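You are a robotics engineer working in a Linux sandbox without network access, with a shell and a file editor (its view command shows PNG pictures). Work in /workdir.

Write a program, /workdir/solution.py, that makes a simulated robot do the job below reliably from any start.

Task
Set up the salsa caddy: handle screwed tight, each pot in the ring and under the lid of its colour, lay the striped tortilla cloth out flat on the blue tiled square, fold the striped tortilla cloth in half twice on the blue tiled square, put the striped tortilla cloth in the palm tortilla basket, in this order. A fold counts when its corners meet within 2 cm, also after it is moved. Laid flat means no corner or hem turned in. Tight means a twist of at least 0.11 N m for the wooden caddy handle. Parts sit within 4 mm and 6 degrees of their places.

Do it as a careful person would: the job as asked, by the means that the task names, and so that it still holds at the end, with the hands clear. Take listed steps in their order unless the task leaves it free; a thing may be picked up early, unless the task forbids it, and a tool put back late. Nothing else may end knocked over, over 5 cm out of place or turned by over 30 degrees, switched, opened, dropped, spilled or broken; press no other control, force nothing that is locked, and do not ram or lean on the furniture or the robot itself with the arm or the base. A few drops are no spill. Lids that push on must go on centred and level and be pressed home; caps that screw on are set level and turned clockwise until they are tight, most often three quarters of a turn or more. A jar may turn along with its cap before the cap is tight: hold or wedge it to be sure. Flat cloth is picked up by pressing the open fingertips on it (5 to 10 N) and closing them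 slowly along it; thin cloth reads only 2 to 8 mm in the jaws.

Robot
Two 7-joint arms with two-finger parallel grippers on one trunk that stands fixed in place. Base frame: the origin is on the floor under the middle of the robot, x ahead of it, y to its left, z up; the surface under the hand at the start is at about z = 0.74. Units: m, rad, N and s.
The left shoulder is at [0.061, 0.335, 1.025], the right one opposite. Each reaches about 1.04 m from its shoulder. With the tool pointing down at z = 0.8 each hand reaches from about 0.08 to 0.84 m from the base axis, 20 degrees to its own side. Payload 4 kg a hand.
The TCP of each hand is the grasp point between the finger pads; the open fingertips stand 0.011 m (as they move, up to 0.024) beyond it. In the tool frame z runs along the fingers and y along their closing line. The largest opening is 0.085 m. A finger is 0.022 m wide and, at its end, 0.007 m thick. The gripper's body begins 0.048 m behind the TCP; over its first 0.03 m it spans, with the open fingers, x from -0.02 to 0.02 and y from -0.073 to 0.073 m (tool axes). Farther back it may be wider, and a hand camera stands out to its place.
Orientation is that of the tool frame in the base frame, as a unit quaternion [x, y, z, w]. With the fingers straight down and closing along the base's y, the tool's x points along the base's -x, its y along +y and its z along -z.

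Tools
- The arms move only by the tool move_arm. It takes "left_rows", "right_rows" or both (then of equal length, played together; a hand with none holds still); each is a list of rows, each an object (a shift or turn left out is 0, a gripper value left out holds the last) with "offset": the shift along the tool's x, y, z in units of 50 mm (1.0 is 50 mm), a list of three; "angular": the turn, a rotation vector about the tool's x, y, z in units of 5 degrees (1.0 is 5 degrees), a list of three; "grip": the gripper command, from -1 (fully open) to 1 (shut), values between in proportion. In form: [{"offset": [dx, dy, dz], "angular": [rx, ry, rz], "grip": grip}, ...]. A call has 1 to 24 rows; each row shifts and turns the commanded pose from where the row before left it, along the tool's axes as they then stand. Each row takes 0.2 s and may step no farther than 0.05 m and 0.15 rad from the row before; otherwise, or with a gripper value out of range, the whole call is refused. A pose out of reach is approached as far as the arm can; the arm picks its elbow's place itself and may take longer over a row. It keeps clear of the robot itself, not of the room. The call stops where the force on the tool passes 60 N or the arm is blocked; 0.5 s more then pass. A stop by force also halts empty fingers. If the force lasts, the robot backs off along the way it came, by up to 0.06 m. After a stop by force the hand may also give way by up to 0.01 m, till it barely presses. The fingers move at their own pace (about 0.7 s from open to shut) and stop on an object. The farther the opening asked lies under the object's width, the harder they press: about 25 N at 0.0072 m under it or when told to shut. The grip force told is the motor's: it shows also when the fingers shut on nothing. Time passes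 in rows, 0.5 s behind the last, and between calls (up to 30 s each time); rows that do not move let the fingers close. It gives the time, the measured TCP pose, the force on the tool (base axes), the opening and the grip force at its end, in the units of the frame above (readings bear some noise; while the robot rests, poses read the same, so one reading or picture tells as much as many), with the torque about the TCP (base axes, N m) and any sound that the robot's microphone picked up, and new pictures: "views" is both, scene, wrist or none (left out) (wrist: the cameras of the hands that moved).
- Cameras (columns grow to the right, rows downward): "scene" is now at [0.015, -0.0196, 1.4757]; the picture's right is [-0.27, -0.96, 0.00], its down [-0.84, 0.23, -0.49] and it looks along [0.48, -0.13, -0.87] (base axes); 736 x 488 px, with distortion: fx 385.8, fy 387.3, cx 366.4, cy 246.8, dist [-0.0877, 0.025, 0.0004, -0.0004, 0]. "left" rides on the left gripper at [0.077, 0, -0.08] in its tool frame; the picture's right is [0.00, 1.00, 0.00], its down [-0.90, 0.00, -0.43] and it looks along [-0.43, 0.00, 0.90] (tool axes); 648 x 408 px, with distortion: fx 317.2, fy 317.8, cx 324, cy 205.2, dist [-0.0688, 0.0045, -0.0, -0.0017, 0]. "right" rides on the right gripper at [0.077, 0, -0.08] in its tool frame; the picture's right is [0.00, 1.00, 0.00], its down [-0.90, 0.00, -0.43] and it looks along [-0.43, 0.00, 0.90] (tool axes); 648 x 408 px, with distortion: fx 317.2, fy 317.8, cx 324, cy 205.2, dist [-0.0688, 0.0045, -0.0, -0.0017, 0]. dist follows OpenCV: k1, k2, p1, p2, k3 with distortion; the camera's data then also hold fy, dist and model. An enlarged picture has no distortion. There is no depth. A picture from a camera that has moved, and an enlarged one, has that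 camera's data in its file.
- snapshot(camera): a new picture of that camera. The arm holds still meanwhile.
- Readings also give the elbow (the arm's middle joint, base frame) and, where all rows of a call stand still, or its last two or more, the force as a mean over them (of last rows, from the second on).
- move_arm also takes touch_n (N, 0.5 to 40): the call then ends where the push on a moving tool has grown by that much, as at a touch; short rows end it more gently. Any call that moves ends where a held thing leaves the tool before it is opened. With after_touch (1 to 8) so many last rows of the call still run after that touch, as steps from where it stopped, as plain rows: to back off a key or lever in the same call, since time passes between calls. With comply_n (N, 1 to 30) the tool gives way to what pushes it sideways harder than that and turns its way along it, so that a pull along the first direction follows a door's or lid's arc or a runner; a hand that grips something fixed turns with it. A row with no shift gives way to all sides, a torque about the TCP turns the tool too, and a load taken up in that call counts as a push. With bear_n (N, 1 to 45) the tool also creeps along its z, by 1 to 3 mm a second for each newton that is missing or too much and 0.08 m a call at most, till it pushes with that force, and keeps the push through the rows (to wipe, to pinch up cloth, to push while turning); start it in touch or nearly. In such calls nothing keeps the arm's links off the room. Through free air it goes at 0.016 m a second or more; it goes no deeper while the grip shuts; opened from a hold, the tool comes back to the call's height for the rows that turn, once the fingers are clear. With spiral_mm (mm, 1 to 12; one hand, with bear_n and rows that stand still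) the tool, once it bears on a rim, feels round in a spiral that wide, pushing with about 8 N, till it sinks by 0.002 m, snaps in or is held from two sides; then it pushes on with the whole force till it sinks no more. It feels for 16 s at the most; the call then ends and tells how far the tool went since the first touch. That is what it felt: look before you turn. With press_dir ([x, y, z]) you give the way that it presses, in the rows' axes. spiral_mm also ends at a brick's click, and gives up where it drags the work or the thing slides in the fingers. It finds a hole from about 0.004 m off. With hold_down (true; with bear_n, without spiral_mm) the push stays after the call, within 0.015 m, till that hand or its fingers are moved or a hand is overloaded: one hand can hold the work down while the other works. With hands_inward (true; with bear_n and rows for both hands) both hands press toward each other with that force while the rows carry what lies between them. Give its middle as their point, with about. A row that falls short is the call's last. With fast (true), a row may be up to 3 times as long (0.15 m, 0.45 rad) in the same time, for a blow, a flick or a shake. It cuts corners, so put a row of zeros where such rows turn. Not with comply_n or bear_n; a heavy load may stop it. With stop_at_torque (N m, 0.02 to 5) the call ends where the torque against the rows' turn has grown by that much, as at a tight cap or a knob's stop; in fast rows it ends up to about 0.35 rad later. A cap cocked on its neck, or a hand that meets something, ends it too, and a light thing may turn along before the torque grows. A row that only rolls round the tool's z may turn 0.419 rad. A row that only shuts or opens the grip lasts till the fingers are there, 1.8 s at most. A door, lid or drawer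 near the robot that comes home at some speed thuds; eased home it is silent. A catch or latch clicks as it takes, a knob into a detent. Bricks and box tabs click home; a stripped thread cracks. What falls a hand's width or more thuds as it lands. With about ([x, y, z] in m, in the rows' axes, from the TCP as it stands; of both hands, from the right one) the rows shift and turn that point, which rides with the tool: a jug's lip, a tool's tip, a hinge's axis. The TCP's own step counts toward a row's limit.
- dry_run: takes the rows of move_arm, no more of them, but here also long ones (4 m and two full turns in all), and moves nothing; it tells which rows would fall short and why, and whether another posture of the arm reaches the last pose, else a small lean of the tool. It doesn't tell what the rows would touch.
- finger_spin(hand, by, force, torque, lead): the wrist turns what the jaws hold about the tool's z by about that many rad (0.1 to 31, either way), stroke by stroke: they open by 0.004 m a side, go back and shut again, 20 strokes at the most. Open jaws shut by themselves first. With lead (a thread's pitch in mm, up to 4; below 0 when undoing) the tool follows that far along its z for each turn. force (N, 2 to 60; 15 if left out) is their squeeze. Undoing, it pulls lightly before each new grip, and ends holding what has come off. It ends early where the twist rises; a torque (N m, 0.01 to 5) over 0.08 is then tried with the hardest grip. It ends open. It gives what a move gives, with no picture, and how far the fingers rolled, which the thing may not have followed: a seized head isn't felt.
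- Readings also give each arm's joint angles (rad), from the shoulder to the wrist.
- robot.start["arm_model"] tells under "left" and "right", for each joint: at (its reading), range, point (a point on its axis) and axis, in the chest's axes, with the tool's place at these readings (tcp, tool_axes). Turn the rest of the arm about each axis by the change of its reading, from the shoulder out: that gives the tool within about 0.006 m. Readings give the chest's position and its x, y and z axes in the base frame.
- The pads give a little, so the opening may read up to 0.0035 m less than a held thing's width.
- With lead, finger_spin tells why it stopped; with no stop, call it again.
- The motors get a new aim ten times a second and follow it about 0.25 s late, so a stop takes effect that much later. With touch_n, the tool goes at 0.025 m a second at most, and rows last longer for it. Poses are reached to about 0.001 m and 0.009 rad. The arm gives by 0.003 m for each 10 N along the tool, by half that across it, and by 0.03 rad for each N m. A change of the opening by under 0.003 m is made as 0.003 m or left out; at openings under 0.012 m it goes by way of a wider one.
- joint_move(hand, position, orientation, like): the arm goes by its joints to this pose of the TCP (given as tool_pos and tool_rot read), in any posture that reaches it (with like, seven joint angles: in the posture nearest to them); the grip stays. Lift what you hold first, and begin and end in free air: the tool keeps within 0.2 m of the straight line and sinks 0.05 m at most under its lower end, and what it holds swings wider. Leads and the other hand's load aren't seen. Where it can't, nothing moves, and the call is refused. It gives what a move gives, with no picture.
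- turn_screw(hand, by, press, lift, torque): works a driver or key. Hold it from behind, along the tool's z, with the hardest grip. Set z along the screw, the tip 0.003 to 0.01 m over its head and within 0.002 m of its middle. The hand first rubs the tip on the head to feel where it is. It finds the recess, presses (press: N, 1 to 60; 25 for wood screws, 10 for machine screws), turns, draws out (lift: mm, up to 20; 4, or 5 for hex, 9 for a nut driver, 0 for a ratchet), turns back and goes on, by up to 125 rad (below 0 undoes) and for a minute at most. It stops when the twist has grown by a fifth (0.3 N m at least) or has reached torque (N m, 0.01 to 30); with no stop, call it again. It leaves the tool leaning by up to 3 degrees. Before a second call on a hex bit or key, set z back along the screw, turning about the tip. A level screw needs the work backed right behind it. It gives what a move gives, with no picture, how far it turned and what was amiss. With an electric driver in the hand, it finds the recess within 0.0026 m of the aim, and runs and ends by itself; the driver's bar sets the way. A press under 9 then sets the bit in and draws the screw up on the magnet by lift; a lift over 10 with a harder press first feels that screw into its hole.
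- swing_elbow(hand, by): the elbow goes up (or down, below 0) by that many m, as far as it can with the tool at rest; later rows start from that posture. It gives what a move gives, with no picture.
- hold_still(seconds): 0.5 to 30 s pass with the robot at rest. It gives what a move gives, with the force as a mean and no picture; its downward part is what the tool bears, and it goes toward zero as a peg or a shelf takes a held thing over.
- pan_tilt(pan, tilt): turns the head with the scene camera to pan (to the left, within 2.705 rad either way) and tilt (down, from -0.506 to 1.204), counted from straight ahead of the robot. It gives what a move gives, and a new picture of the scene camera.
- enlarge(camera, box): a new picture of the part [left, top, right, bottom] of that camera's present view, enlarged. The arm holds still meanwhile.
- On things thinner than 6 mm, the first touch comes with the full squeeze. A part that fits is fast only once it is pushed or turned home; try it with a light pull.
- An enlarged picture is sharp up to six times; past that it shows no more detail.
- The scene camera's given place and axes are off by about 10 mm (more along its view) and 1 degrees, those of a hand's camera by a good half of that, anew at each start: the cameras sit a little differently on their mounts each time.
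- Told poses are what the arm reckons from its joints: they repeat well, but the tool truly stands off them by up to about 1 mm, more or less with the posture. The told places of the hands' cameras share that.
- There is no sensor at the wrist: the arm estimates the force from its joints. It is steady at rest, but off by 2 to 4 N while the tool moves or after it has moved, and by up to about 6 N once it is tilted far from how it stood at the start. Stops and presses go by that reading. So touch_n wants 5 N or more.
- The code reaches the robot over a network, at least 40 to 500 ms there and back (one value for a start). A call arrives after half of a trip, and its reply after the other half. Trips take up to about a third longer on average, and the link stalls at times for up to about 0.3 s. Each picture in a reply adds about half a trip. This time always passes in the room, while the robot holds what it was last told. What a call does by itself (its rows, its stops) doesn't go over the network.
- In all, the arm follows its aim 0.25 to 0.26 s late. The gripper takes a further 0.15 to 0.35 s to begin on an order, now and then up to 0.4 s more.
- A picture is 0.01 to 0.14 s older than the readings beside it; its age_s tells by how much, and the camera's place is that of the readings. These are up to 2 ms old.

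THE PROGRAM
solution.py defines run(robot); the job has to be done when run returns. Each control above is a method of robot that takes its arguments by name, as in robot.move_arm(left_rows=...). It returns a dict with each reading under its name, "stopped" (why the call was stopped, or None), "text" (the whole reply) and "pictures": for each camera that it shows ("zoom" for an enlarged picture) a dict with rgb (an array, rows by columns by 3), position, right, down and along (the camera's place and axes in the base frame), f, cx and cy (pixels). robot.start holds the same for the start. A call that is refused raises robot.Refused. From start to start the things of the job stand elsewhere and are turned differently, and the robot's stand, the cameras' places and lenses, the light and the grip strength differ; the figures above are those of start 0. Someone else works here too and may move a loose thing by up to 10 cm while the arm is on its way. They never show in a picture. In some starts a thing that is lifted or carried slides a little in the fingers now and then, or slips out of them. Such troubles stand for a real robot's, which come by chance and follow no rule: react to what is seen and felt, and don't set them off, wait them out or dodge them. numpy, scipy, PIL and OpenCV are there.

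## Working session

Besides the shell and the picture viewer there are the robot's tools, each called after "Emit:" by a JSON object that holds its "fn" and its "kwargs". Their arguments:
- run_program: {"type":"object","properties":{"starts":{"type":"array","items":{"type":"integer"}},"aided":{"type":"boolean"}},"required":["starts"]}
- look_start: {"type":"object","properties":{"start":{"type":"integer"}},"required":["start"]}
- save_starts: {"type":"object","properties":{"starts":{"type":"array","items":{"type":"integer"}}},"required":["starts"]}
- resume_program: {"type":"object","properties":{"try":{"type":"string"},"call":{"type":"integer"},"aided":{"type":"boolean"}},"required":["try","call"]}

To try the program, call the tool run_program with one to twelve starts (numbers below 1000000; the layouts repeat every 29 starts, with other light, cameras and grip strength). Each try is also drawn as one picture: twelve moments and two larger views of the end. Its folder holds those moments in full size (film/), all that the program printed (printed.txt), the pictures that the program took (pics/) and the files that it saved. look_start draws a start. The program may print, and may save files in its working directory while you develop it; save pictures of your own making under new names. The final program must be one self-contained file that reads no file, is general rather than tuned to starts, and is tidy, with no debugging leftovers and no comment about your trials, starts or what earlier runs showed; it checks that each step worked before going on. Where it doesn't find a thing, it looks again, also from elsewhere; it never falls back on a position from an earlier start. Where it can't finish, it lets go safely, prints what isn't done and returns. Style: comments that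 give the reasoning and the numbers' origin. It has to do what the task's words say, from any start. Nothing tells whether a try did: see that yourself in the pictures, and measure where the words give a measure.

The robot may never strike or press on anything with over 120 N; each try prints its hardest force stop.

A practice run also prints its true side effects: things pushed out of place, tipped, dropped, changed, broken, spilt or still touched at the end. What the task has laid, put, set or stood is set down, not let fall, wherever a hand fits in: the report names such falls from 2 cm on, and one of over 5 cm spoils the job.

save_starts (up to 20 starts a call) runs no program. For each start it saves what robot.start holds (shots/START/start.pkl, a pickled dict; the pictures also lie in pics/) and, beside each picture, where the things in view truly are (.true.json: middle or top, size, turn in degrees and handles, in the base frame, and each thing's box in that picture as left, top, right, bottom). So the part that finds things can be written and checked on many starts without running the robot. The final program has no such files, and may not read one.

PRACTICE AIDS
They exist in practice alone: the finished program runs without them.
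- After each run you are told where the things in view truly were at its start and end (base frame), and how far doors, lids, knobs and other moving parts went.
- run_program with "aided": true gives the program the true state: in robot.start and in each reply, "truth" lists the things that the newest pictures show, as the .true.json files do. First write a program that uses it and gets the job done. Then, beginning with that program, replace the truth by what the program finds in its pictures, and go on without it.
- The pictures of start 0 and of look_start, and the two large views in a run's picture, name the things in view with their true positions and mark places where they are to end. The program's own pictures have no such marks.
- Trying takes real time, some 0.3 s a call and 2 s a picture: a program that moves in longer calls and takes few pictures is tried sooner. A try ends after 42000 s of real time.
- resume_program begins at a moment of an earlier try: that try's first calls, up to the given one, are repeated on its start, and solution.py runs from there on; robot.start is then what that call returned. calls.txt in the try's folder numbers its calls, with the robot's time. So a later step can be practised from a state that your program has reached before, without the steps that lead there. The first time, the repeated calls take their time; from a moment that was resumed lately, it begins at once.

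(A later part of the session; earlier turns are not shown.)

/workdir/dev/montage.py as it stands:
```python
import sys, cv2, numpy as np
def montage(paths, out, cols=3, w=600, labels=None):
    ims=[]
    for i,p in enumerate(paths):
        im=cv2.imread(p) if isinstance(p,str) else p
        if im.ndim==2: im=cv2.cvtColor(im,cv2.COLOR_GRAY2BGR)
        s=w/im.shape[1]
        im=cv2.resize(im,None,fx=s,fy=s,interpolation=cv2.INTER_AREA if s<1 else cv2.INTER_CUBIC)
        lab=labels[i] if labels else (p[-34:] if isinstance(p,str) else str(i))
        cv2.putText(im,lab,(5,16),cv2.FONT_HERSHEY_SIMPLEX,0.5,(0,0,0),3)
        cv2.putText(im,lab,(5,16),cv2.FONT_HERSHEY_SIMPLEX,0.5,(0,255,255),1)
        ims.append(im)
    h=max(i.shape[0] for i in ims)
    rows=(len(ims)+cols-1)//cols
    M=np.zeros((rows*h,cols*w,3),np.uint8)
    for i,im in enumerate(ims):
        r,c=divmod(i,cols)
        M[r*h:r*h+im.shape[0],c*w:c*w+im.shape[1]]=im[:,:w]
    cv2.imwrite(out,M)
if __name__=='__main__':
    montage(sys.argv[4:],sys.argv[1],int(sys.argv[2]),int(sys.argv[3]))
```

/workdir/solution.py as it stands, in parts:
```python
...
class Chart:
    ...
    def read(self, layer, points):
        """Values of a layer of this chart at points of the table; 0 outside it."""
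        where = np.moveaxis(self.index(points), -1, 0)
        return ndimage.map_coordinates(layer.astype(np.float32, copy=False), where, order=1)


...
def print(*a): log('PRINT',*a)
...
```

```bash
cd /workdir/runs; for s in 211 227 260; do echo == $s; awk '/NOTE board/{exit} /snapshot right/{printf "%s ",$1} /NOTE (seat|closer|stands)/{printf "[%s %s %s] ",$2,$3,$4}' 105_start$s/out.txt | cut -c1-1500; echo; done; sed -n 163,182p 105_start227/out.txt | cut -c1-230;  sed -n 232,240p 105_start227/out.txt | cut -c1-230; cat ../dev/src/30_parts.py
```

```text
== 211
#18 #20 #22 #24 #26 #29 #31 #33 #35 #37 #39 #41 [stands brown handle] #48 [seat brown handle] #54 #56 #58 #60 #62 #64 #67 #77 #79 #81 #83 #85 #87 #90 [stands green pot] #97 [seat green pot] #103 #105 #107 #109 #111 #113 #115 [stands green lid] #122 [seat green lid] #130 #132 #134 #136 #138 #140 #142 [stands white pot] #149 [seat white pot] #155 #157 #159 #161 #163 #165 #168 #170 #172 [closer white lid] #174 [stands white lid] #182 [seat white lid] #188 #190 #192 #194 #196 #198 #201 #203 #205 [closer red pot] #207 [stands red pot] #214 [seat red pot] #220 #222 #224 #226 #228 #230 #233 [stands red lid] #240 [seat red lid] #246 #248 #250 #252 #254 #256 

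== 227
#18 #20 #22 #24 #26 #29 #31 #33 #35 #37 #39 #41 [stands brown handle] #48 [seat brown handle] #54 #56 #58 #60 #62 #64 #67 #77 #79 #81 #83 #85 #87 #90 [stands white pot] #96 [seat white pot] #102 #104 #106 #108 #110 #112 #114 [stands white lid] #121 [seat white lid] #129 #131 #133 #135 #137 #139 #141 #143 #145 [closer green pot] #149 [stands green pot] #156 [seat green pot] #162 #164 #166 #168 #170 #172 #175 #177 #179 #181 #183 #185 #187 #189 #192 #194 #196 #198 #200 #202 #204 #206 #208 [closer green pot] #210 [stands green pot] #215 #217 #219 #221 #223 #225 #228 [stands green lid] #235 [seat green lid] #241 #243 #245 #247 #249 #251 #254 #256 #258 [closer red pot] #260 [stands red pot] #267 [seat red pot] #273 #275 #277 #279 #281 #283 #285 [stands red lid] #289 #291 #293 #295 #297 #299 #302 [stands red lid] #309 [seat red lid] #315 #317 #319 #321 #323 #325 

== 260
#18 #20 #22 #24 #26 #29 #31 #33 #35 #37 #39 #41 [stands brown handle] #48 [seat brown handle] [seat brown handle] [seat brown handle] #60 #62 #64 #66 #68 #70 #73 #86 #88 #90 #92 #94 #96 #98 [stands green pot] #104 [seat green pot] #110 #112 #114 #116 #118 #120 #123 [stands green lid] #130 [seat green lid] #136 #138 #140 #142 #144 #146 #149 [stands red pot] #156 [seat red pot] #162 #164 #166 #168 #170 #172 #174 [stands red lid] #182 [seat red lid] #188 #190 #192 #194 #196 #198 #201 #203 #205 [closer white pot] #207 [stands white pot] #217 [seat white pot] #225 #227 #229 #231 #233 #235 #237 [stands white lid] #244 [seat white lid] #251 #253 #255 #257 #259 #261 

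  #146 move_arm t=412.6 real=583  r[1] p=[0.2381, -0.4789, 0.9809] F=[0.5, 0.3, -0.4] Mz=-0.14 o=0.0853 g=0.1 q7=0.471 e=[-0.0911, -0.401, 1.411]  
  #147 joint_move t=416.1 real=587 {'hand': 'right'} r[0] p=[0.4602, -0.4001, 1.0501] F=[-1.0, -0.7, 0.8] Mz=-0.03 o=0.0853 g=0.0 q7=0.171 e=[0.157, -0.3521, 1.4338]  
  #148 move_arm t=418.6 real=590  r[8] p=[0.2831, -0.4456, 0.815] F=[-1.0, 0.2, 0.9] Mz=0.11 o=0.0853 g=0.0 q7=0.384 e=[0.245, -0.388, 1.398]  
  #149 snapshot right
NOTE stands green pot s0.65 t15/24 e[ -6.9  -0.5 -13.5] 0.6557 0.0005
  #150 move_arm t=420.9 real=594  r[4] p=[0.2773, -0.4464, 0.7919] F=[-1.2, -2.1, 0.9] Mz=0.01 o=0.0724 g=0.1 q7=0.386 e=[0.2652, -0.3961, 1.386]  
  #151 move_arm t=422.6 real=597 {'touch_n': 8} r[5] p=[0.2724, -0.4464, 0.7718] F=[-1.0, -1.6, 1.8] Mz=0.22 o=0.0724 g=0.0 q7=0.384 e=[0.2841, -0.4031, 1.3742]  
  #152 move_arm t=425.6 real=610  r[4] p=[0.2726, -0.4465, 0.7722] F=[-1.0, -1.7, 4.3] Mz=0.22 o=0.0561 g=34.2 q7=0.384 e=[0.2841, -0.4031, 1.3742]  
  #153 move_arm t=429.1 real=663  r[14] p=[0.2632, -0.4473, 0.7935] F=[-0.3, 0.0, -1.4] Mz=-0.11 o=0.0561 g=33.6 q7=0.565 e=[0.205, -0.4281, 1.408]  
  #154 move_arm t=434.7 real=901  r[24] p=[0.3781, -0.2889, 0.8334] F=[-1.1, -0.4, -1.8] Mz=-0.01 o=0.0561 g=33.4 q7=0.408 e=[0.2248, -0.3419, 1.4121]  
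  #155 move_arm t=439.4 real=1241  r[20] p=[0.5872, -0.3137, 0.8258] F=[0.5, -1.9, -1.0] Mz=-0.1 o=0.0561 g=33.6 q7=1.44 e=[0.3511, -0.4121, 1.3171]  
  #156 snapshot right
NOTE base 17 20
  #157 move_arm t=440.9 real=1302 {'touch_n': 8} r[2] p=[0.5877, -0.3147, 0.8176] F=[-0.4, -0.8, -1.2] Mz=0.15 o=0.0561 g=33.4 q7=1.436 e=[0.3551, -0.4129, 1.3142]  
  #158 move_arm t=443.4 real=1431 {'touch_n': 6} r[9] p=[0.5875, -0.3141, 0.7927] F=[-1.0, -1.2, 0.6] Mz=0.24 o=0.0561 g=33.6 q7=1.417 e=[0.3662, -0.412, 1.3021]  
NOTE seat green pot (0, 0) -0.0058
  #159 move_arm t=444.7 real=1494  r[1] p=[0.5877, -0.3139, 0.7923] F=[-1.5, 0.3, 2.2] Mz=0.21 o=0.0724 g=0.1 q7=1.415 e=[0.3662, -0.412, 1.3021]  
  #160 move_arm t=446.8 real=1497  r[7] p=[0.5882, -0.3153, 0.9402] F=[0.0, -1.7, -0.3] Mz=-0.05 o=0.0724 g=0.0 q7=1.515 e=[0.3071, -0.4093, 1.3561]  
  #161 move_arm t=450.6 real=1501  r[15] p=[0.33, -0.0697, 0.9736] F=[0.4, -1.5, -1.3] Mz=0.19 o=0.0853 g=0.0 q7=-1.107 e=[0.102, -0.2881, 1.4412]  
  #162 snapshot right
  #209 move_arm t=537.6 real=1629  r[20] p=[0.596, -0.3464, 0.8479] F=[-4.7, 0.6, 14.0] Mz=0.06 o=0.0853 g=0.0 q7=2.213 e=[0.3681, -0.4631, 1.2789]  
  #210 snapshot right
NOTE stands green pot s0.82 t34/37 e[ 0.3 -1.6 -0.6] 0.6801 0.0011
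  #211 move_arm t=540.1 real=1635  r[4] p=[0.5982, -0.3462, 0.8465] F=[-3.4, 0.0, 3.7] Mz=0.0 o=0.0724 g=0.1 q7=2.208 e=[0.362, -0.4572, 1.2889] stopped in row 4 (right hand): the force on the tool passed its limit at 62 N (the re
  #212 move_arm t=541.0 real=1637  r[1] p=[0.5981, -0.3459, 0.8468] F=[-3.8, 0.4, 4.4] Mz=-0.05 o=0.0724 g=0.1 q7=2.21 e=[0.3629, -0.4589, 1.288]  ['stops so far: 1, the hardest at 62 N']
  #213 move_arm t=544.3 real=1641  r[9] p=[0.5981, -0.3484, 0.9383] F=[0.5, -1.9, 0.7] Mz=0.02 o=0.0724 g=0.1 q7=1.81 e=[0.3079, -0.3398, 1.365]  ['stops so far: 1, the hardest at 62 N']
PRINT place: stopped in row 4 (right hand): the force on the tool passed its limit at 62 N (the readings are from after the stop); the commanded pose is now the measured one
  #214 move_arm t=547.9 real=1646  r[14] p=[0.3306, -0.0701, 0.9744] F=[-1.2, -1.4, -1.9] Mz=0.09 o=0.0853 g=0.0 q7=-0.709 e=[0.0321, -0.2281, 1.432]  ['stops so far: 1, the hardest at 62 N']
  #215 snapshot right
# ---------------------------------------------------------------- seeing the caddy's parts

COLOURS = ("red", "green", "white")
RIM = 0.029                 # pots, lids and rings all have a rim of this radius, to 1 mm
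BASE_RADIUS = 0.098
PLATE = 0.018               # thickness of the stone base
# The circles (radius, height over the foot) that outline each part, measured in pictures. Of pots
# and rings only the top edge counts: their glazed walls mirror the table and have no clear outline.
PROFILE = {"pot": [(0.0286, 0.042)],
           "lid": [(0.0293, 0.008), (0.0293, 0.006), (0.007, 0.03)],
           "ring": [(0.0297, 0.012)],
           "handle": [(0.014, 0.0), (0.014, 0.112), (0.011, 0.12), (0.005, 0.124)]}
SEAT = {"ring": PLATE, "pot": PLATE, "lid": PLATE + 0.036}      # each foot's height; a lid's plug is 6 mm deep
RING_CIRCLE = 0.0643        # from the stud to the middle of each ring
BOARD = 0.008               # thickness of the prep board
UPRIGHT = (0.01, 0.01, 30, 1, 1)        # trust in a guess whose height and tilt are known


def tint(rgb, colour):
    """How strongly each pixel has a part's colour: 0.25 to 0.8 on the part, 0 on the table."""
    red, green, blue = np.moveaxis(rgb, -1, 0)
    if colour == "red":
        strength = red - np.maximum(green, blue) - np.abs(green - blue)
    elif colour == "green":
        strength = 2 * (green - np.maximum(0.85 * red, 1.2 * blue))
    elif colour == "white":
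        strength = rgb.min(axis=-1) - 0.7 * np.ptp(rgb, axis=-1) - 0.15
    elif colour == "grey":
        strength = 0.6 - 1.5 * np.ptp(rgb, axis=-1) / (rgb.max(axis=-1) + 0.05)
    else:       # brown: redder than the table, however dark, but yellower or darker than the red glaze
        redder = np.clip((0.75 * red - green) / (red + 0.1) * 6, 0, 0.7)
        strength = redder * np.clip((0.25 - tint(rgb, "red")) * 8, 0, 1) * (blue < green + 0.25 * (red - green))
    return np.maximum(strength, 0)


class Part:
    """A turned part: the middle of its foot and its axis. `support` is the share of its outline
    that the pictures bore out."""

    def __init__(self, kind, colour, foot, axis=UP, support=0.0):
        self.kind, self.colour, self.support = kind, colour, support
        self.foot, self.axis = np.array(foot, float), np.array(axis, float)

    def __str__(self):
        return f"{self.colour} {self.kind}"

    @property
    def tilt(self):
        return np.linalg.norm(swing(UP, self.axis))

    @property
    def rim(self):
        return self.at(PROFILE[self.kind][0][1])

    def at(self, height):
        return self.foot + height * self.axis

    def points(self):
        circle = OUTWARD @ turned(swing(UP, self.axis))[:, :2].T
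        return np.concatenate([self.at(height) + radius * circle for radius, height in PROFILE[self.kind]])

    def layer(self, view):
        """A picture in which this part is bright against what lies round it."""
        layer = tint(view.rgb, self.colour)
        if self.kind == "pot" and self.colour != "white":
            # Red salsa may reach the brim of either pot, and highlights on the brim have no colour.
            layer = np.maximum(layer, tint(view.rgb, "red")) + view.rgb[..., COLOURS.index(self.colour)] / 2
        return layer


OUTWARD = toward(np.arange(60) * 2 * np.pi / 60).T


def edges_near(view, layer, points, reach):
    """For each outward direction in the picture: which of the points lies farthest that way,
    the pixel within `reach` of it where the layer falls most steeply, and that pixel's weight
    (NaN where it can't be seen)."""
    pixels = view.project(points)
    farthest = np.argmax(pixels @ OUTWARD.T, axis=0)
    steps = np.arange(-reach - 1.5, reach + 1.6, 0.25)
    probes = pixels[farthest, None] + steps[:, None] * OUTWARD[:, None]
    fall = -ndimage.gaussian_filter1d(view.at_pixels(probes, layer), 3.5, axis=1, order=1, mode="nearest")
    best = (np.arange(len(OUTWARD)), np.argmax(fall * np.exp(-0.5 * (steps / reach) ** 4), axis=1))
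    weight = np.where(view.shows(probes).all(axis=1), np.clip(fall[best] / 0.015, 0, 1), np.nan)
    return farthest, probes[best], weight


def fit_part(views, guess, reaches=(0.007, 0.004, 0.003, 0.002), trust=(0.01, 0.01, 0.01, 0.002, 0.002)):
    """Fit a part's place and tilt to its outline in the views, searching ever closer. `trust`
    weighs the guess's x, y, z and two tilts against one point of the outline."""
    views = [view for view in views if view.shows(view.project(guess.points())).mean() > 0.4]
    if not views:
        return Part(guess.kind, guess.colour, guess.foot, guess.axis)
    layers = [guess.layer(view) for view in views]
    scales = [np.linalg.norm(guess.foot - view.pos) / view.focal[0] for view in views]      # m a pixel

    def part_of(x):
        return Part(guess.kind, guess.colour, x[:3], unit([x[3], x[4], 1]))

    def misfit(x):
        points = part_of(x).points()
        return np.concatenate([np.sum((view.project(points[farthest]) - found) * OUTWARD, axis=1) * scale
                               for view, scale, (farthest, found, _) in zip(views, scales, edges)])

    def robust_misfit(x):
        capped = np.tanh(misfit(x) * 3 / reach) * reach / 3
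        return np.concatenate([np.nan_to_num(weight) * capped, (x - start) * trust])

    start = x = np.concatenate([guess.foot, guess.axis[:2] / guess.axis[2]])
    for reach in reaches:
        edges = [edges_near(view, layer, part_of(x).points(), reach / scale)
                 for view, layer, scale in zip(views, layers, scales)]
        weight = np.concatenate([edge[2] for edge in edges])
        x = least_squares(robust_misfit, x, x_scale=[1, 1, 1, 30, 30], ftol=1e-3, method="lm").x
    part = part_of(x)
    part.support = np.nansum(weight * (np.abs(misfit(x)) < 0.001)) / max(np.isfinite(weight).sum(), 40)
    return part


def sweep(views, chart, colour, heights):
    """For each height, the mean over the views of a colour's strength on the chart."""
    layers = [tint(view.rgb, colour) for view in views]
    for height in heights:
        drawn = [view.draw(chart, height, layer) for view, layer in zip(views, layers)]
        count = sum(seen.astype(np.float32) for _, seen in drawn)
        yield sum(layer * seen for layer, seen in drawn) / np.maximum(count, 1.5)


def find_rims(views, chart, colour):
    """Centres of the rims of one colour on a chart, the clearest first. A rim stands still from
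    view to view, and so stays sharp in their mean, only in the plane of its own height."""
    reach = int(RIM / chart.cell) + 4
    radius = np.hypot(*np.mgrid[-reach:reach + 1, -reach:reach + 1]) * chart.cell
    inner, outer = np.abs(radius - RIM + 0.002) < 0.002, np.abs(radius - RIM - 0.0035) < 0.0025
    kernel = np.float32(inner / inner.sum() - outer / outer.sum())
    heights = np.arange(0.008, 0.07, 0.008)
    scores = [cv2.filter2D(np.minimum(mean, 0.6), -1, kernel) for mean in sweep(views, chart, colour, heights)]
    level, score = np.argmax(scores, axis=0), np.max(scores, axis=0)
    rims = []
    while len(rims) < 4 and score.max() > 0.1:      # true rims score 0.14 to 0.55
        peak = np.unravel_index(np.argmax(score), score.shape)
        rims.append(above(chart.xy[peak], heights[level[peak]]))
        score[np.linalg.norm(chart.xy - chart.xy[peak], axis=-1) < 1.7 * RIM] = 0
    return rims


def fit_leaning(views, kind, colour, rim):
    """The pot or lid that has this rim. It may lean on the board's edge, so leaning guesses are
    tried too unless the level one fits well."""
    best = None
    for lean in [(0, 0), *0.3 * OUTWARD[::10]]:
        axis = unit([*lean, 1])
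        part = fit_part(views, Part(kind, colour, rim - PROFILE[kind][0][1] * axis, axis))
        best = part if best is None or part.support > best.support else best
        if best.support > 0.8:
            break
    return best


def find_handle(views, chart):
    """The upright handle: the one place that is brown at every height, from every side."""
    score = np.mean(list(sweep(views, chart, "brown", (0.03, 0.06, 0.09, 0.12))), axis=0)
    score = cv2.GaussianBlur(score, (0, 0), 0.004 / chart.cell)
    place = chart.xy[np.unravel_index(np.argmax(score), score.shape)]
    fits = (fit_part(views, Part("handle", "brown", above(place, height)), (0.012, 0.007, 0.004, 0.003, 0.002),
                     (0.01, 0.01, 0.01, 1, 1)) for height in (BOARD, PLATE + 0.004))
    return max(fits, key=lambda handle: handle.support)


def askew(part):
    """Whether a clearly seen pot or lid on the base misses the task's 4 mm and 6 degrees."""
    return part.support > 0.85 and (abs(part.foot[2] - TABLE - SEAT[part.kind]) > 0.004 or part.tilt > np.radians(6))


def evened(rings, colour):
    """The rings' places, with that of one colour reckoned from the other two."""
    first, second = (ring for other, ring in rings.items() if other != colour)
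    normal = np.cross(unit(second - first), UP)
    return {**rings, colour: (first + second) / 2 + 1.5 * RING_CIRCLE * normal * np.sign(normal @ (rings[colour] - first))}


class Layout:
    """Where the caddy's parts are, from a set of views. By colour, `tops` holds the topmost part at
    each ring and `rings` the middle of its floor; `loose` holds the other parts by (kind, colour).
    A lid on a pot has nearly the pot's outline, so `lidded` tells on which one was set."""

    def __init__(self, views, chart, lidded):
        rims = {colour: find_rims(views, chart, colour) for colour in COLOURS}
        # The base is where three rims, one of each colour, lie evenly round a middle. Loose lids
        # may do so by chance, but their rims are lower than a ring's 0.03 m.
        three = min(itertools.product(*rims.values()), default=None,
                    key=lambda three: unevenness(three) + sum(max(TABLE + 0.024 - rim[2], 0) for rim in three))
        if three is None or unevenness(three) > 0.025:
            raise Trouble("the base's three rings were not seen")
        self.tops, self.loose = {}, {}
        for colour, on_base in zip(COLOURS, three):
            kind = "ring" if on_base[2] < TABLE + 0.045 else "pot"      # their rims: 0.03 and 0.06 m high
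            parts = [fit_leaning(views, "pot" if rim[2] > TABLE + 0.03 else "lid", colour, rim)
                     for rim in rims[colour] if rim is not on_base]
            if kind == "ring" and len(parts) > 1 and all(part.kind == "lid" for part in parts):
                # The rim of a steeply leaning pot can seem as low as a lid's; it then makes the poorer lid.
                lid, other = sorted(parts[:2], key=lambda part: -part.support)
                parts = [lid, fit_leaning(views, "pot", colour, above(other.foot, 0.04))]
            for part in parts:
                # Salsa up to the brim of another pot looks like a red rim too.
                filling = colour == "red" and any(dist(part.rim, rim) < 0.01 for rim in rims["green"] + rims["white"])
                if part.support > 0.45 and not (filling and part.support < 0.8):
                    self.loose.setdefault((part.kind, colour), part)
            if kind == "pot" and colour in lidded and ("lid", colour) not in self.loose:
                kind = "lid"
            for later in list(SEAT)[list(SEAT).index(kind) + 1:]:
                if (later, colour) not in self.loose:
                    raise Trouble(f"the {colour} {later} was not seen")
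            self.tops[colour] = (fit_part(views, Part(kind, colour, above(on_base, PLATE)), trust=UPRIGHT)
                                 if kind == "ring" else fit_leaning(views, kind, colour, on_base))
        self.handle = find_handle(views, chart)
        self.rings = {colour: above(top.rim, PLATE) for colour, top in self.tops.items()}
        # A part that sits askew or off centre hides its ring: it is the one without which the
        # rings lie best round the handle.
        colour = max(COLOURS, key=lambda colour: askew(self.tops[colour])
                     - dist(sum(evened(self.rings, colour).values()) / 3, self.handle.foot))
        top = self.tops[colour]
        if top.kind != "ring" and (askew(top) or unevenness(self.rings.values()) > 0.006):
            self.rings = evened(self.rings, colour)
            if top.support > 0.7:
                self.loose[top.kind, colour] = top
        self.stud = sum(self.rings.values()) / 3
        self.handle_on = dist(self.handle.foot, self.stud) < 0.008
        if not self.handle_on and self.handle.support < 0.3:
            raise Trouble("the handle was not seen standing")

    def obstacles(self, but):
        """(place, radius, height of the top) of the base and all pots and lids but one."""
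        things = [(self.stud, BASE_RADIUS, PLATE + 0.014)]
        things += [(self.rings[colour], RIM, PLATE + 0.042) for colour, top in self.tops.items() if top.kind == "lid"]
        for part in [*self.tops.values(), *self.loose.values()]:
            if part is not but:
                top = part.points()[:, 2].max() - TABLE
                things.append((part.at(0.03), RIM if top > 0.04 else RIM / 2, top))    # a low lid: its knob
        return things


def unevenness(three):
    """How far three points are from lying as the base's rings do."""
    return max(abs(dist(a, b) - np.sqrt(3) * RING_CIRCLE) for a, b in itertools.combinations(three, 2))
```

```bash
cd /workdir/dev; timeout 100 python3 cz.py 105:211 red_salsa 35,207,230,252,256 105:260 white_cream 35,207,235,257,261 105:227 green_salsa 33,133,141,143,145
```

```text
(no output)
```

View /workdir/view/a.png

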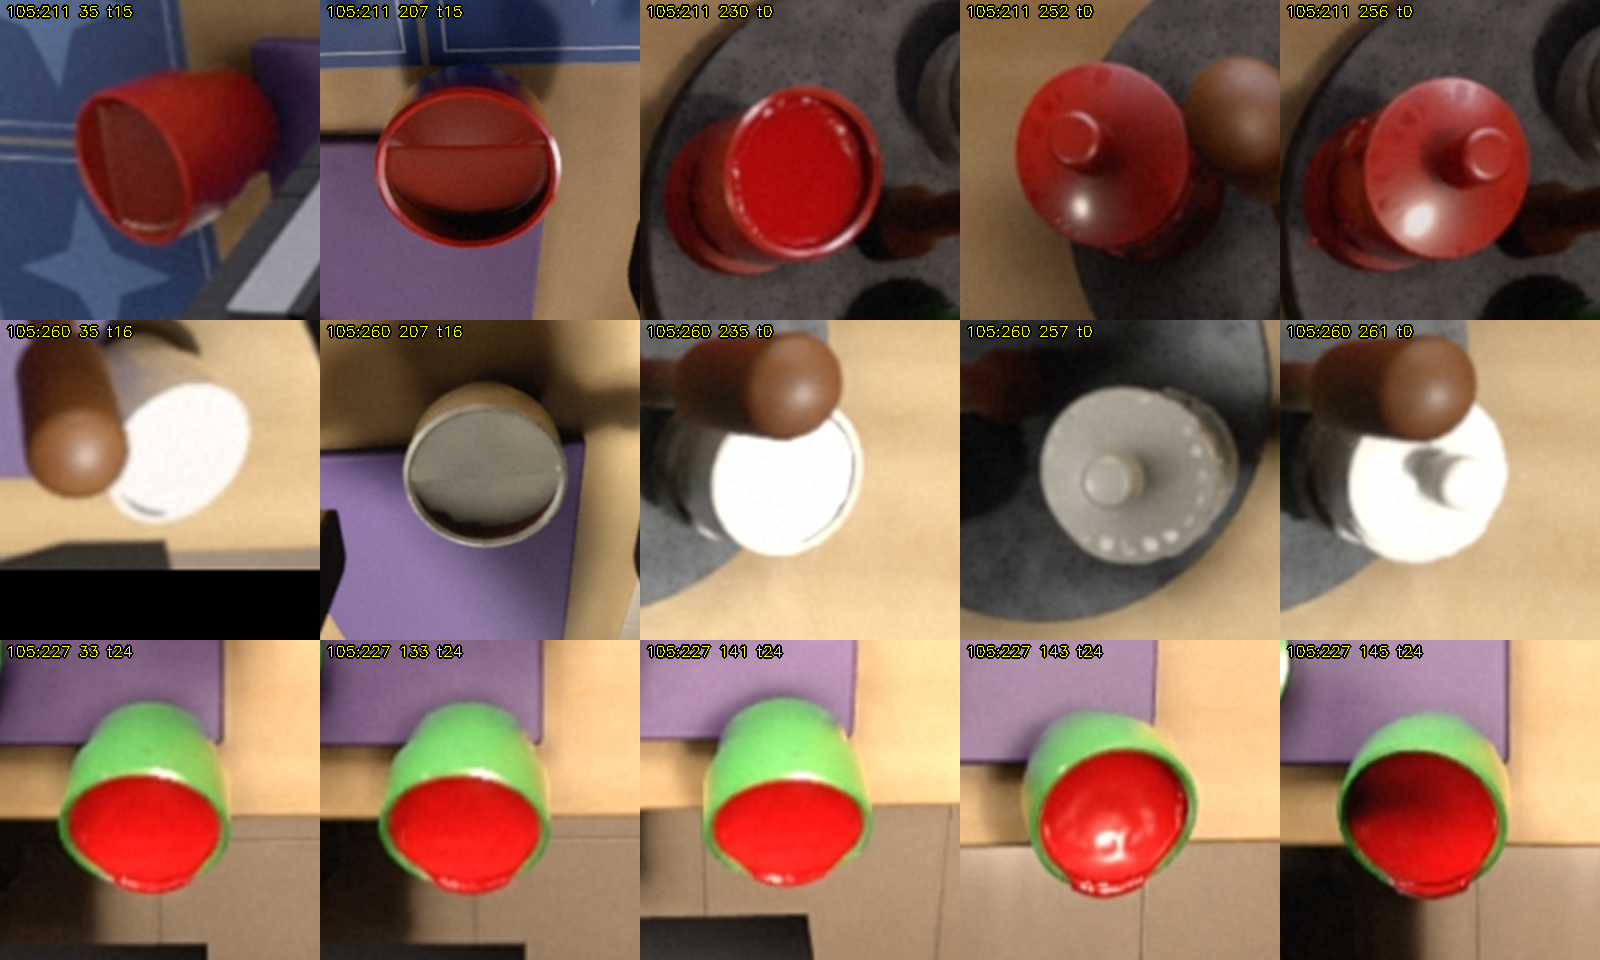

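```bash
cd /workdir/dev; for f in y3 y4 y5 y6 y7; do echo "--- $f"; cut -c1-200 $f.py | head -30; done; sed -n '232,247p;270,279p' ../runs/105_start211/out.txt | cut -c1-150; sed -n '234,252p;276,286p' ../runs/105_start260/out.txt | cut -c1-150
```

```text
--- y3
def run(robot):
    rig=Rig(robot)
    try:
        square=persist(find_workplace,rig); keep('cal',(square.centre,square.yaw,rig.mounts,TRUTH)); log('NOTE square',(square.centre-TRUTH['blue tiled square']['top'][:2])*1e3,square.yaw)
        caddy=Caddy(rig,square)
        persist(caddy.mount_handle)
        for colour in persist(caddy.order):
            for kind in ('pot','lid'): persist(caddy.place,kind,colour,tries=3)
    except Exception: log(_tb.format_exc())
    for n in ['stone caddy base',*NAME.values()]: log('END',n,TRUTH[n]['centre'],TRUTH[n]['tilt'],TRUTH[n]['foot_top_z'])
--- y4
def run(robot):
    rig=Rig(robot); h='right'
    z=lambda:rig.call('enlarge',camera=h,box=[204,140,444,360])
    rot=rig.rot(h); seat=np.append(rig.pos(h)[:2],.8332); out=rot[:,0]
    H=seat+.0285*out+(0.8-seat[2])*UP
    def pose(t,dz,du=0):
        R=turned(t*np.cross(UP,out)); return H+R@(seat-H)+dz*UP+du*out,R@rot
    exec(CODE)
    z(); rig.go(h,opening=.036)
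    rig.go(h,rig.shifted(h,.04*UP),.2,opening=.08); z()
--- y5
def run(robot):
    rig,sq=resumed(robot)
    try:
        caddy=Caddy(rig,sq); caddy.lidded={'red','green'}
        for kind,colour in (('pot','white'),('lid','white')): persist(caddy.place,kind,colour,tries=2)
    except Exception: log(_tb.format_exc())
    for n in ['stone caddy base',*NAME.values()]: log('END',n,TRUTH[n]['centre'],TRUTH[n]['tilt'],TRUTH[n]['foot_top_z'])
--- y6
def run(robot):
    rig,sq=resumed(robot); h='right'
    z=lambda:rig.call('enlarge',camera=h,box=[174,108,474,408])
    try:
        c=Caddy(rig,sq)
        rig.go(h,opening=.072); rig.go(h,rig.shifted(h,-.05*rig.rot(h)[:,2]),.06); rig.go(h,rig.raised(h,.2))
        L=c.survey(); pot,lid=L.loose['pot','white'],L.loose['lid','white']
        c.look_closer(pot); yaw=c.grasp_yaw(pot,0.); goal=pot.at(.036)
        c.pick(lid,wrist_turn(h,goal,yaw)); c.follow(c.route(lid,pot.at(.06),yaw))
        rig.go(h,c.holding_at(pot.at(.056),yaw,pot.axis),.04); z()
        log('touch',rig.go(h,c.holding_at(pot.at(.0355),yaw,pot.axis),.012,touch_n=5)); z()
        rig.go(h,opening=.036); rig.go(h,rig.shifted(h,.04*pot.axis),.05); z()
        log('POT',TRUTH['white cream pot'],TRUTH['white pot lid'])
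        del L.loose['lid','white']; c.look_closer=lambda p:None
        goal=above(L.rings['white'],PLATE); yaw=heading(L.stud-goal); turn=wrist_turn(h,goal,yaw)
        c.bring(pot,goal,yaw-turn+np.clip(turn,-2.7,2.7)); z()
        del c.look_closer
        c.lidded.add('white'); c.layout=None; c.push_home=c.lower
        for colour in ('red','green'): c.place('lid',colour)
    except Exception: log(_tb.format_exc())
    for n in ['stone caddy base',*NAME.values()]: log('END',n,TRUTH[n]['centre'],TRUTH[n]['tilt'],TRUTH[n]['foot_top_z'])
--- y7
def run(robot):
    rig=Rig(robot); h='right'
    z=lambda:rig.call('enlarge',camera=h,box=[224,190,424,360])
    yaw,lean=yaw_and_lean(rig.rot(h)); pos=rig.pos(h)+.04*UP
    rig.go(h,rig.shifted(h,.02*UP),.02)
    for a in (0,8,16,22,28,34,40):
        rig.go(h,(pos,pointing_down(yaw,-unit(lean)*np.radians(a))),.04); rig.call('hold_still',seconds=3); log('hold',a); z()
  #206 move_arm t=544.7 real=696  r[16] p=[0.4219, -0.1458, 0.8259] F=[-0.7, 2.2, -0.5] Mz=0.08 o=0.0851 g=0.1 q7=0.695 e=[0.2717, -0.197, 1.3631]  
  #207 snapshot right
NOTE stands red pot s0.88 t14/15 e[-1.2 -0.8 -1.1] 0.9667 0.0006
  #208 move_arm t=546.9 real=699  r[3] p=[0.422, -0.151, 0.803] F=[-0.6, 2.9, -1.4] Mz=0.14 o=0.0724 g=0.0 q7=0.681 e=[0.2819, -0.1929, 1.3549]  
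  #209 move_arm t=548.8 real=701 {'touch_n': 8} r[5] p=[0.4222, -0.156, 0.7827] F=[-1.8, 2.1, 0.8] Mz=0.12 o=0.0724 g=0.0 q7=0.668 e=[0.2921, -0.1869,
  #210 move_arm t=551.4 real=706  r[4] p=[0.4225, -0.1558, 0.783] F=[-2.8, 1.9, -1.0] Mz=0.22 o=0.0569 g=27.7 q7=0.677 e=[0.2923, -0.1899, 1.3461]  
  #211 move_arm t=555.4 real=769  r[15] p=[0.422, -0.1658, 0.8044] F=[-1.4, 2.1, -1.3] Mz=-0.04 o=0.0569 g=27.4 q7=0.902 e=[0.2851, -0.2741, 1.376]  
  #212 move_arm t=560.9 real=790  r[24] p=[0.6329, -0.2647, 0.8266] F=[-0.1, 2.3, -3.4] Mz=-0.03 o=0.0569 g=28.0 q7=1.215 e=[0.376, -0.3402, 1.3029]  
  #213 move_arm t=563.1 real=795  r[7] p=[0.6437, -0.3035, 0.8269] F=[-1.0, 2.7, -0.5] Mz=0.05 o=0.0569 g=27.9 q7=1.269 e=[0.3781, -0.3611, 1.2981]  
  #214 snapshot right
NOTE base 19 21
  #215 move_arm t=565.0 real=801 {'touch_n': 8} r[3] p=[0.6438, -0.3043, 0.8156] F=[-3.3, 2.8, -3.0] Mz=0.0 o=0.0569 g=27.3 q7=1.276 e=[0.3829, -0.362
  #216 move_arm t=567.6 real=809 {'touch_n': 6} r[8] p=[0.6448, -0.3043, 0.7972] F=[-0.9, 3.4, -0.6] Mz=-0.02 o=0.0569 g=27.5 q7=1.265 e=[0.3901, -0.3
NOTE seat red pot (0, 0) -0.0006
  #217 move_arm t=569.0 real=813  r[1] p=[0.6448, -0.3044, 0.7972] F=[-0.4, 3.2, -0.9] Mz=0.0 o=0.072 g=0.0 q7=1.265 e=[0.39, -0.361, 1.2841]  
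  #218 move_arm t=571.4 real=816  r[7] p=[0.645, -0.3043, 0.9403] F=[-2.2, 2.4, -0.7] Mz=0.04 o=0.072 g=0.0 q7=1.288 e=[0.3471, -0.3581, 1.3319]  
  #239 move_arm t=623.2 real=895  r[18] p=[0.6434, -0.3057, 0.8577] F=[-3.6, 2.1, -1.1] Mz=0.22 o=0.018 g=27.9 q7=1.33 e=[0.3649, -0.3399, 1.3142]  
  #240 snapshot right
NOTE base 21 24
  #241 move_arm t=624.8 real=899 {'touch_n': 8} r[2] p=[0.6452, -0.3057, 0.8517] F=[-1.8, 2.1, -0.8] Mz=-0.01 o=0.018 g=27.7 q7=1.33 e=[0.3702, -0.337
  #242 move_arm t=626.0 real=915  r[1] p=[0.6448, -0.3056, 0.834] F=[-5.8, 0.8, 8.9] Mz=-0.09 o=0.018 g=27.1 q7=1.332 e=[0.377, -0.3389, 1.3019]  
NOTE seat red lid (0, 0) 0.0004
  #243 move_arm t=627.8 real=1005  r[1] p=[0.6447, -0.3057, 0.834] F=[-1.3, 1.8, 1.5] Mz=-0.03 o=0.0356 g=0.1 q7=1.333 e=[0.377, -0.3388, 1.3008]  
  #244 move_arm t=629.8 real=1040  r[6] p=[0.6441, -0.3054, 0.9351] F=[-1.8, 2.7, -1.3] Mz=-0.21 o=0.0356 g=0.1 q7=1.342 e=[0.345, -0.3398, 1.334]  
  #245 move_arm t=633.1 real=1044  r[12] p=[0.3296, -0.0692, 0.9725] F=[-3.0, 2.4, -1.2] Mz=-0.07 o=0.0851 g=0.1 q7=-0.922 e=[0.0679, -0.2621, 1.44]  
  #246 snapshot right
  #206 move_arm t=492.1 real=657  r[16] p=[0.3881, -0.5058, 0.8267] F=[0.2, -1.3, -0.6] Mz=0.11 o=0.0852 g=0.1 q7=-0.49 e=[0.2781, -0.4249, 1.372]  
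  #207 snapshot right
NOTE stands white pot s0.98 t15/16 e[ 0.8 -0.2 -0. ] 0.7058 0.0009
  #208 move_arm t=494.1 real=660  r[4] p=[0.3898, -0.4992, 0.8036] F=[0.1, -0.9, -0.6] Mz=0.13 o=0.072 g=0.1 q7=-0.457 e=[0.29, -0.4319, 1.3623]  
  #209 move_arm t=495.6 real=662 {'touch_n': 8} r[4] p=[0.3894, -0.4937, 0.7845] F=[0.3, -1.7, -0.1] Mz=0.31 o=0.072 g=0.0 q7=-0.428 e=[0.3011, -0.437
  #210 move_arm t=498.1 real=665  r[4] p=[0.3894, -0.4938, 0.7849] F=[0.2, -1.7, 0.0] Mz=0.29 o=0.0568 g=42.6 q7=-0.428 e=[0.3011, -0.4378, 1.3531]  
  #211 move_arm t=501.9 real=692  r[16] p=[0.3908, -0.4837, 0.8054] F=[0.4, -0.8, -2.0] Mz=-0.16 o=0.0568 g=42.1 q7=-0.695 e=[0.286, -0.3511, 1.379]  
  #212 move_arm t=507.3 real=785  r[24] p=[0.3916, -0.4627, 0.8209] F=[0.7, -0.5, -0.2] Mz=-0.21 o=0.0568 g=42.2 q7=-1.328 e=[0.282, -0.1301, 1.3219] 
  #213 move_arm t=512.7 real=825  r[24] p=[0.3908, -0.464, 0.8214] F=[1.4, -1.1, -0.4] Mz=-0.21 o=0.0568 g=42.1 q7=-1.288 e=[0.2819, -0.151, 1.335]  
  #214 move_arm t=517.1 real=908  r[19] p=[0.39, -0.4829, 0.8268] F=[0.8, -1.7, -1.0] Mz=-0.04 o=0.0568 g=42.2 q7=-0.738 e=[0.2678, -0.343, 1.39]  
  #215 move_arm t=522.5 real=964  r[24] p=[0.5679, -0.3679, 0.8254] F=[0.5, -1.7, -1.1] Mz=0.04 o=0.0568 g=41.8 q7=-1.468 e=[0.3469, -0.2431, 1.3199] 
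  #216 move_arm t=524.7 real=991  r[8] p=[0.6031, -0.3256, 0.8256] F=[0.4, -1.6, -2.3] Mz=0.1 o=0.0568 g=41.5 q7=-1.663 e=[0.358, -0.2179, 1.2999]  
  #217 snapshot right
NOTE base 20 21
  #218 move_arm t=525.9 real=1007 {'touch_n': 8} r[2] p=[0.6026, -0.3244, 0.8164] F=[1.1, -1.4, -2.0] Mz=0.09 o=0.0568 g=42.0 q7=-1.658 e=[0.3611, -0.
  #219 move_arm t=528.2 real=1036 {'touch_n': 6} r[8] p=[0.6033, -0.3249, 0.7994] F=[2.2, -1.1, 0.8] Mz=0.09 o=0.0568 g=41.7 q7=-1.634 e=[0.368, -0.22
NOTE seat white pot (0, 0) 0.0009
  #220 move_arm t=529.4 real=1046  r[1] p=[0.6021, -0.3243, 0.7992] F=[1.6, -1.1, -0.6] Mz=0.06 o=0.072 g=0.0 q7=-1.634 e=[0.3668, -0.2188, 1.29]  
  #221 move_arm t=531.4 real=1050  r[7] p=[0.602, -0.3242, 0.9398] F=[1.3, -0.8, -0.8] Mz=-0.02 o=0.072 g=0.1 q7=-1.745 e=[0.317, -0.229, 1.3429]  
  #243 move_arm t=576.1 real=1126  r[14] p=[0.6046, -0.3248, 0.8539] F=[-0.4, -1.2, -1.1] Mz=0.0 o=0.0176 g=37.0 q7=-1.731 e=[0.3471, -0.2351, 1.3178]
  #244 snapshot right
NOTE base 25 25
  #245 move_arm t=577.2 real=1129 {'touch_n': 8} r[1] p=[0.6027, -0.3255, 0.8521] F=[-0.2, -0.3, -0.5] Mz=-0.04 o=0.0176 g=36.9 q7=-1.723 e=[0.3451, -
  #246 move_arm t=582.6 real=1249  r[24] p=[0.6035, -0.3254, 0.8366] F=[0.1, -1.4, 0.0] Mz=0.05 o=0.0176 g=37.9 q7=-1.723 e=[0.3519, -0.2339, 1.3119] 
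  #247 move_arm t=584.8 real=1256  r[8] p=[0.6036, -0.3254, 0.8366] F=[0.2, -1.3, 0.1] Mz=0.04 o=0.0176 g=37.9 q7=-1.721 e=[0.3519, -0.2339, 1.3119]  
NOTE seat white lid (0, 0) 0.0
  #248 move_arm t=586.0 real=1258  r[1] p=[0.6038, -0.325, 0.8353] F=[0.7, -0.9, -0.7] Mz=0.1 o=0.0356 g=0.1 q7=-1.721 e=[0.3519, -0.2339, 1.3119]  
  #249 move_arm t=587.8 real=1260  r[6] p=[0.6039, -0.3251, 0.9403] F=[0.9, -2.0, -1.0] Mz=0.02 o=0.0356 g=0.1 q7=-1.792 e=[0.317, -0.2421, 1.3462]  
  #250 move_arm t=591.9 real=1265  r[17] p=[0.3802, -0.0705, 0.9752] F=[1.5, -2.0, 0.2] Mz=0.08 o=0.0852 g=0.1 q7=-0.904 e=[0.1149, -0.2629, 1.4369]  
  #251 snapshot right
```

```bash
cd /workdir/runs; grep -H "NOTE closer .* pot" */out.txt | sed -E 's#([0-9]+)_start([0-9]+)/out.txt:NOTE closer ([a-z]+) pot s[0-9.]+ t[0-9]+/([0-9]+).*#\2 \1 \3 \4#' | awk 'NF==4{print $1%29, $3, $4, $2":"$1}' | sort -n | awk '{k=$1" "$2; a[k]=a[k]" "$4"("$3")"} END{for(k in a) print k, a[k]}' | sort -n | cut -c1-220
```

```text
0 green  104:203(23)
3 white  066:90(0) 066:90(8)
7 red  028:65(12) 079:181(12) 105:210(12)
8 red  028:66(15) 079:182(15) 105:211(15)
15 green  028:73(15) 050:73(15) 093:189(15)
18 red  028:76(13) 093:192(13)
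24 green  028:82(24) 050:82(24) 105:227(24) 028:82(26) 050:82(29) 050:82(29) 105:227(37)
24 red  010:24(14) 028:82(14) 105:227(14)
27 white  010:27(18) 028:85(18) 037:85(18) 045:85(18) 050:85(18) 104:201(18) 105:230(18) 105:259(18)
28 white  054:86(13) 028:86(16) 050:86(16) 104:202(16) 105:231(16) 105:260(16)
```

```bash
cd /workdir/runs; for r in 028_start65 079_start181 105_start210 028_start76 093_start192 010_start24 105_start227 028_start66 079_start182 028_start73 050_start73 093_start189 054_start86 104_start202 105_start231 104_start201; do python3 - $r <<'E'
import sys,re
L=open(sys.argv[1]+'/out.txt').read().split('\n')
for i,l in enumerate(L):
    if re.match(r'NOTE closer \w+ pot',l):
        o=[];p=None
        for m in L[i:i+20]:
            k=re.search(r't=([\d.]+) real=(\d+).* o=([\d.]+)',m)
            if k:
                t,r=float(k.group(1)),int(k.group(2))
                if p: o.append('%s%.0f/%.1f'%('*'*(.05<float(k.group(3))<.06),r-p[1],t-p[0]))
                p=t,r
        print(sys.argv[1],l[12:36],*o[:12])
E
done; for n in 029 031 033 035 037 039 041 043 045 047 049 051 053 055 057 059 061 063 065; do echo -n "$(ls -d $n*): "; tail -n 3 $n*/solution.py | tr '\n' ' ' | cut -c1-170; echo; done
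```

```text
028_start65 red pot s0.98 t11/12 e[- 4/5.3 2/3.3 3/2.7 1/1.8 *3/2.6 *7/3.8 *8/5.7 *4/3.3
079_start181 red pot s0.94 t12/12 e[  4/3.0 2/2.5 *4/2.7 *8/3.2 *15/5.6 *8/3.2 *5/1.6 *7/2.5 3/1.4 1/2.2 3/3.4 3/2.9
105_start210 red pot s0.88 t11/12 e[- 3/2.7 2/1.9 *5/3.3 *7/3.4 *12/5.7 *8/3.4 *7/2.3 *7/2.7 3/1.6 2/2.4 3/3.0 3/2.9
028_start76 red pot s1.00 t12/13 e[- 5/5.9 4/4.8 3/2.3 1/1.9 *3/2.5 *8/4.1 *8/5.4 *4/1.9
093_start192 red pot s0.79 t13/13 e[- 2/1.7 2/1.3 *4/2.6 *6/3.1 *11/5.0 *4/1.2 *5/2.2 2/1.1 3/2.1 0/0.8 9/8.0 3/2.5
010_start24 red pot s1.00 t14/14 e[  6/6.6 2/2.7 2/2.0 2/1.7 *3/2.2 *4/1.6 *17/5.5 *4/2.3
105_start227 green pot s0.65 t21/24 e 4/3.5 3/2.5 4/2.3 3/1.7 *13/3.0 *53/3.5 *238/5.6 *340/4.7 *61/1.5 *129/2.5 63/1.3 3/2.1
105_start227 green pot s0.82 t32/37 e 6/2.5 2/0.9 4/3.3 5/3.6 3/2.3 3/2.0 3/2.0 4/2.6 3/1.9
105_start227 red pot s0.97 t14/14 e[  4/2.3 2/1.5 *5/2.6 *82/4.5 *78/5.6 *38/3.7 *12/1.5 *30/2.7 10/1.4 3/2.1 4/3.6 4/2.2
028_start66 red pot s0.83 t14/15 e[- 6/7.6 4/4.6 2/2.6 2/1.9 *4/3.3 *18/4.2 *31/5.8 *8/2.3
079_start182 red pot s0.82 t14/15 e[- 3/2.6 2/1.8 *4/2.8 *30/4.1 *18/5.7 *5/2.4 *4/1.9 *5/2.9 5/1.6 7/2.3 3/3.4 4/3.3
028_start73 green pot s0.99 t16/15 e 3/5.2 3/3.4 2/2.0 2/1.5 *3/2.3 *28/4.2 *11/5.5 *6/3.4
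050_start73 green pot s0.99 t16/15 e 3/1.9 1/1.7 *3/2.3 *43/4.3 *30/5.4 *18/3.2 *7/1.2 *15/2.6 6/1.3 3/2.0 1/0.8 5/3.6
093_start189 green pot s0.97 t15/15 e 4/4.3 4/3.7 3/2.2 1/1.9 *4/2.4 *81/4.1 *22/6.3 *7/3.5 *5/1.9 *7/2.6 4/1.4 4/2.3
054_start86 white pot s0.91 t12/13 e 3/2.3 1/1.5 *3/2.1 *34/3.3 *115/5.4 *27/5.6 *85/4.4 *40/5.6 *14/2.2 *9/1.3 *16/2.2 4/1.2
104_start202 white pot s1.00 t16/16 e 4/3.5 2/1.8 *5/2.5 *21/4.2 *50/5.6 *16/5.6 *36/4.6 *21/5.6 *6/2.4 *5/1.7 *7/2.7 4/1.3
105_start231 white pot s0.98 t16/16 e 4/3.8 2/1.7 *4/2.6 *30/4.3 *78/5.8 *26/5.7 *55/4.8 *20/5.7 *5/2.5 *5/2.0 *7/2.7 4/1.5
104_start201 white pot s1.00 t19/18 e 3/2.0 1/1.4 *4/2.3 *30/4.4 *60/5.5 *14/5.4 *31/4.4 *39/5.6 *32/3.8 *13/1.4 *31/2.5 11/1.4
029_start85:         rig.go(h,(foot+.009*k/9*UP-.04*r[:,2],r),.008)         rig.call('enlarge',camera=h,box=[224,190,424,360]); log('NOTE',k,TRUTH['white cream pot']['tilt'])     rig.

031_start85:     if MODE=='fast': rig.go(h,rig.shifted(h,-.02*UP),.11)     z(); rig.go(h,opening=.036); z()     rig.go(h,rig.shifted(h,.04*UP),.05,opening=.08); z(); rig.call('hold_st

033_start85:     if MODE=='fast0': rig.go(h,rig.shifted(h,-.0175*UP),.11); z(); rig.call('hold_still',seconds=3)     z(); rig.go(h,opening=.036); z()     rig.go(h,rig.shifted(h,.04*UP

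035_start85:         for colour in COLOURS: persist(caddy.place,'lid',colour,tries=2)     except Exception: log(_tb.format_exc())     for n in ['stone caddy base',*NAME.values()]: log

037_start85:         for colour in ('red','green'): c.place('lid',colour)     except Exception: log(_tb.format_exc())     for n in ['stone caddy base',*NAME.values()]: log('END',n,TRU

039_start85:     rig.move(*[Leg({h:pose(0,.0035,d)},.1) for d in (.004,-.004,0)],Leg({h:pose(0,-.002)},.03))     z(); rig.go(h,opening=.036)     rig.go(h,rig.shifted(h,.04*UP),.05,ope

041_start85:     exec(CODE)     z(); rig.go(h,opening=.036)     rig.go(h,rig.shifted(h,.04*UP),.2,opening=.08); z() 

043_start85:     exec(CODE)     z(); rig.go(h,opening=.036)     rig.go(h,rig.shifted(h,.04*UP),.2,opening=.08); z() 

045_start85:         for kind,colour in (('lid','red'),('lid','green'),('pot','white'),('lid','white')): persist(caddy.place,kind,colour,tries=2)     except Exception: log(_tb.format_

047_start85:     exec(CODE)     z(); rig.go(h,opening=.036)     rig.go(h,rig.shifted(h,.04*UP),.2,opening=.08); z() 

049_start85:     exec(CODE)     z(); rig.go(h,opening=.036)     rig.go(h,rig.shifted(h,.04*UP),.2,opening=.08); z() 

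051_start86:     exec(CODE)     z(); rig.go(h,opening=.036)     rig.go(h,rig.shifted(h,.04*UP),.2,opening=.08); z() 

053_start85:     rig.go(h,rig.shifted(h,.02*UP),.02)     for a in (0,8,16,22,28,34,40):         rig.go(h,(pos,pointing_down(yaw,-unit(lean)*np.radians(a))),.04); rig.call('hold_still'

055_start67:                 rig.move(Leg({h:rig.shifted(h,force/1e3*UP)}),Leg({h:(np.append(pos[:2],z),rot)},.04)); pair.place=end             pair.leave(); s=c.look(); note_sheet(c,

057_start76:                     [rig.call('enlarge',camera=h,box=[174,130,474,408]) for h in HANDS]             pair.leave(); s=c.look(); note_sheet(c,s)     except Exception: log(_t

059_start76:         rig.go(h,within_reach(h,eye,R,CAMERA_AT),opening=OPEN)         v=rig.snap(h); q=v.project(above(p,.008)[None])[0]         rig.call('enlarge',camera=h,box=[int(q[0

061_start76:             else: break     except Exception: log(_tb.format_exc()) NIPS=[.004,.0033,.0027,.002] 

063_start76:     except Exception: log(_tb.format_exc())  FLIP=False; OPS=[(2,-.008,8,0)] 

065_start76: ROUNDS=18  FLIP=True 
```

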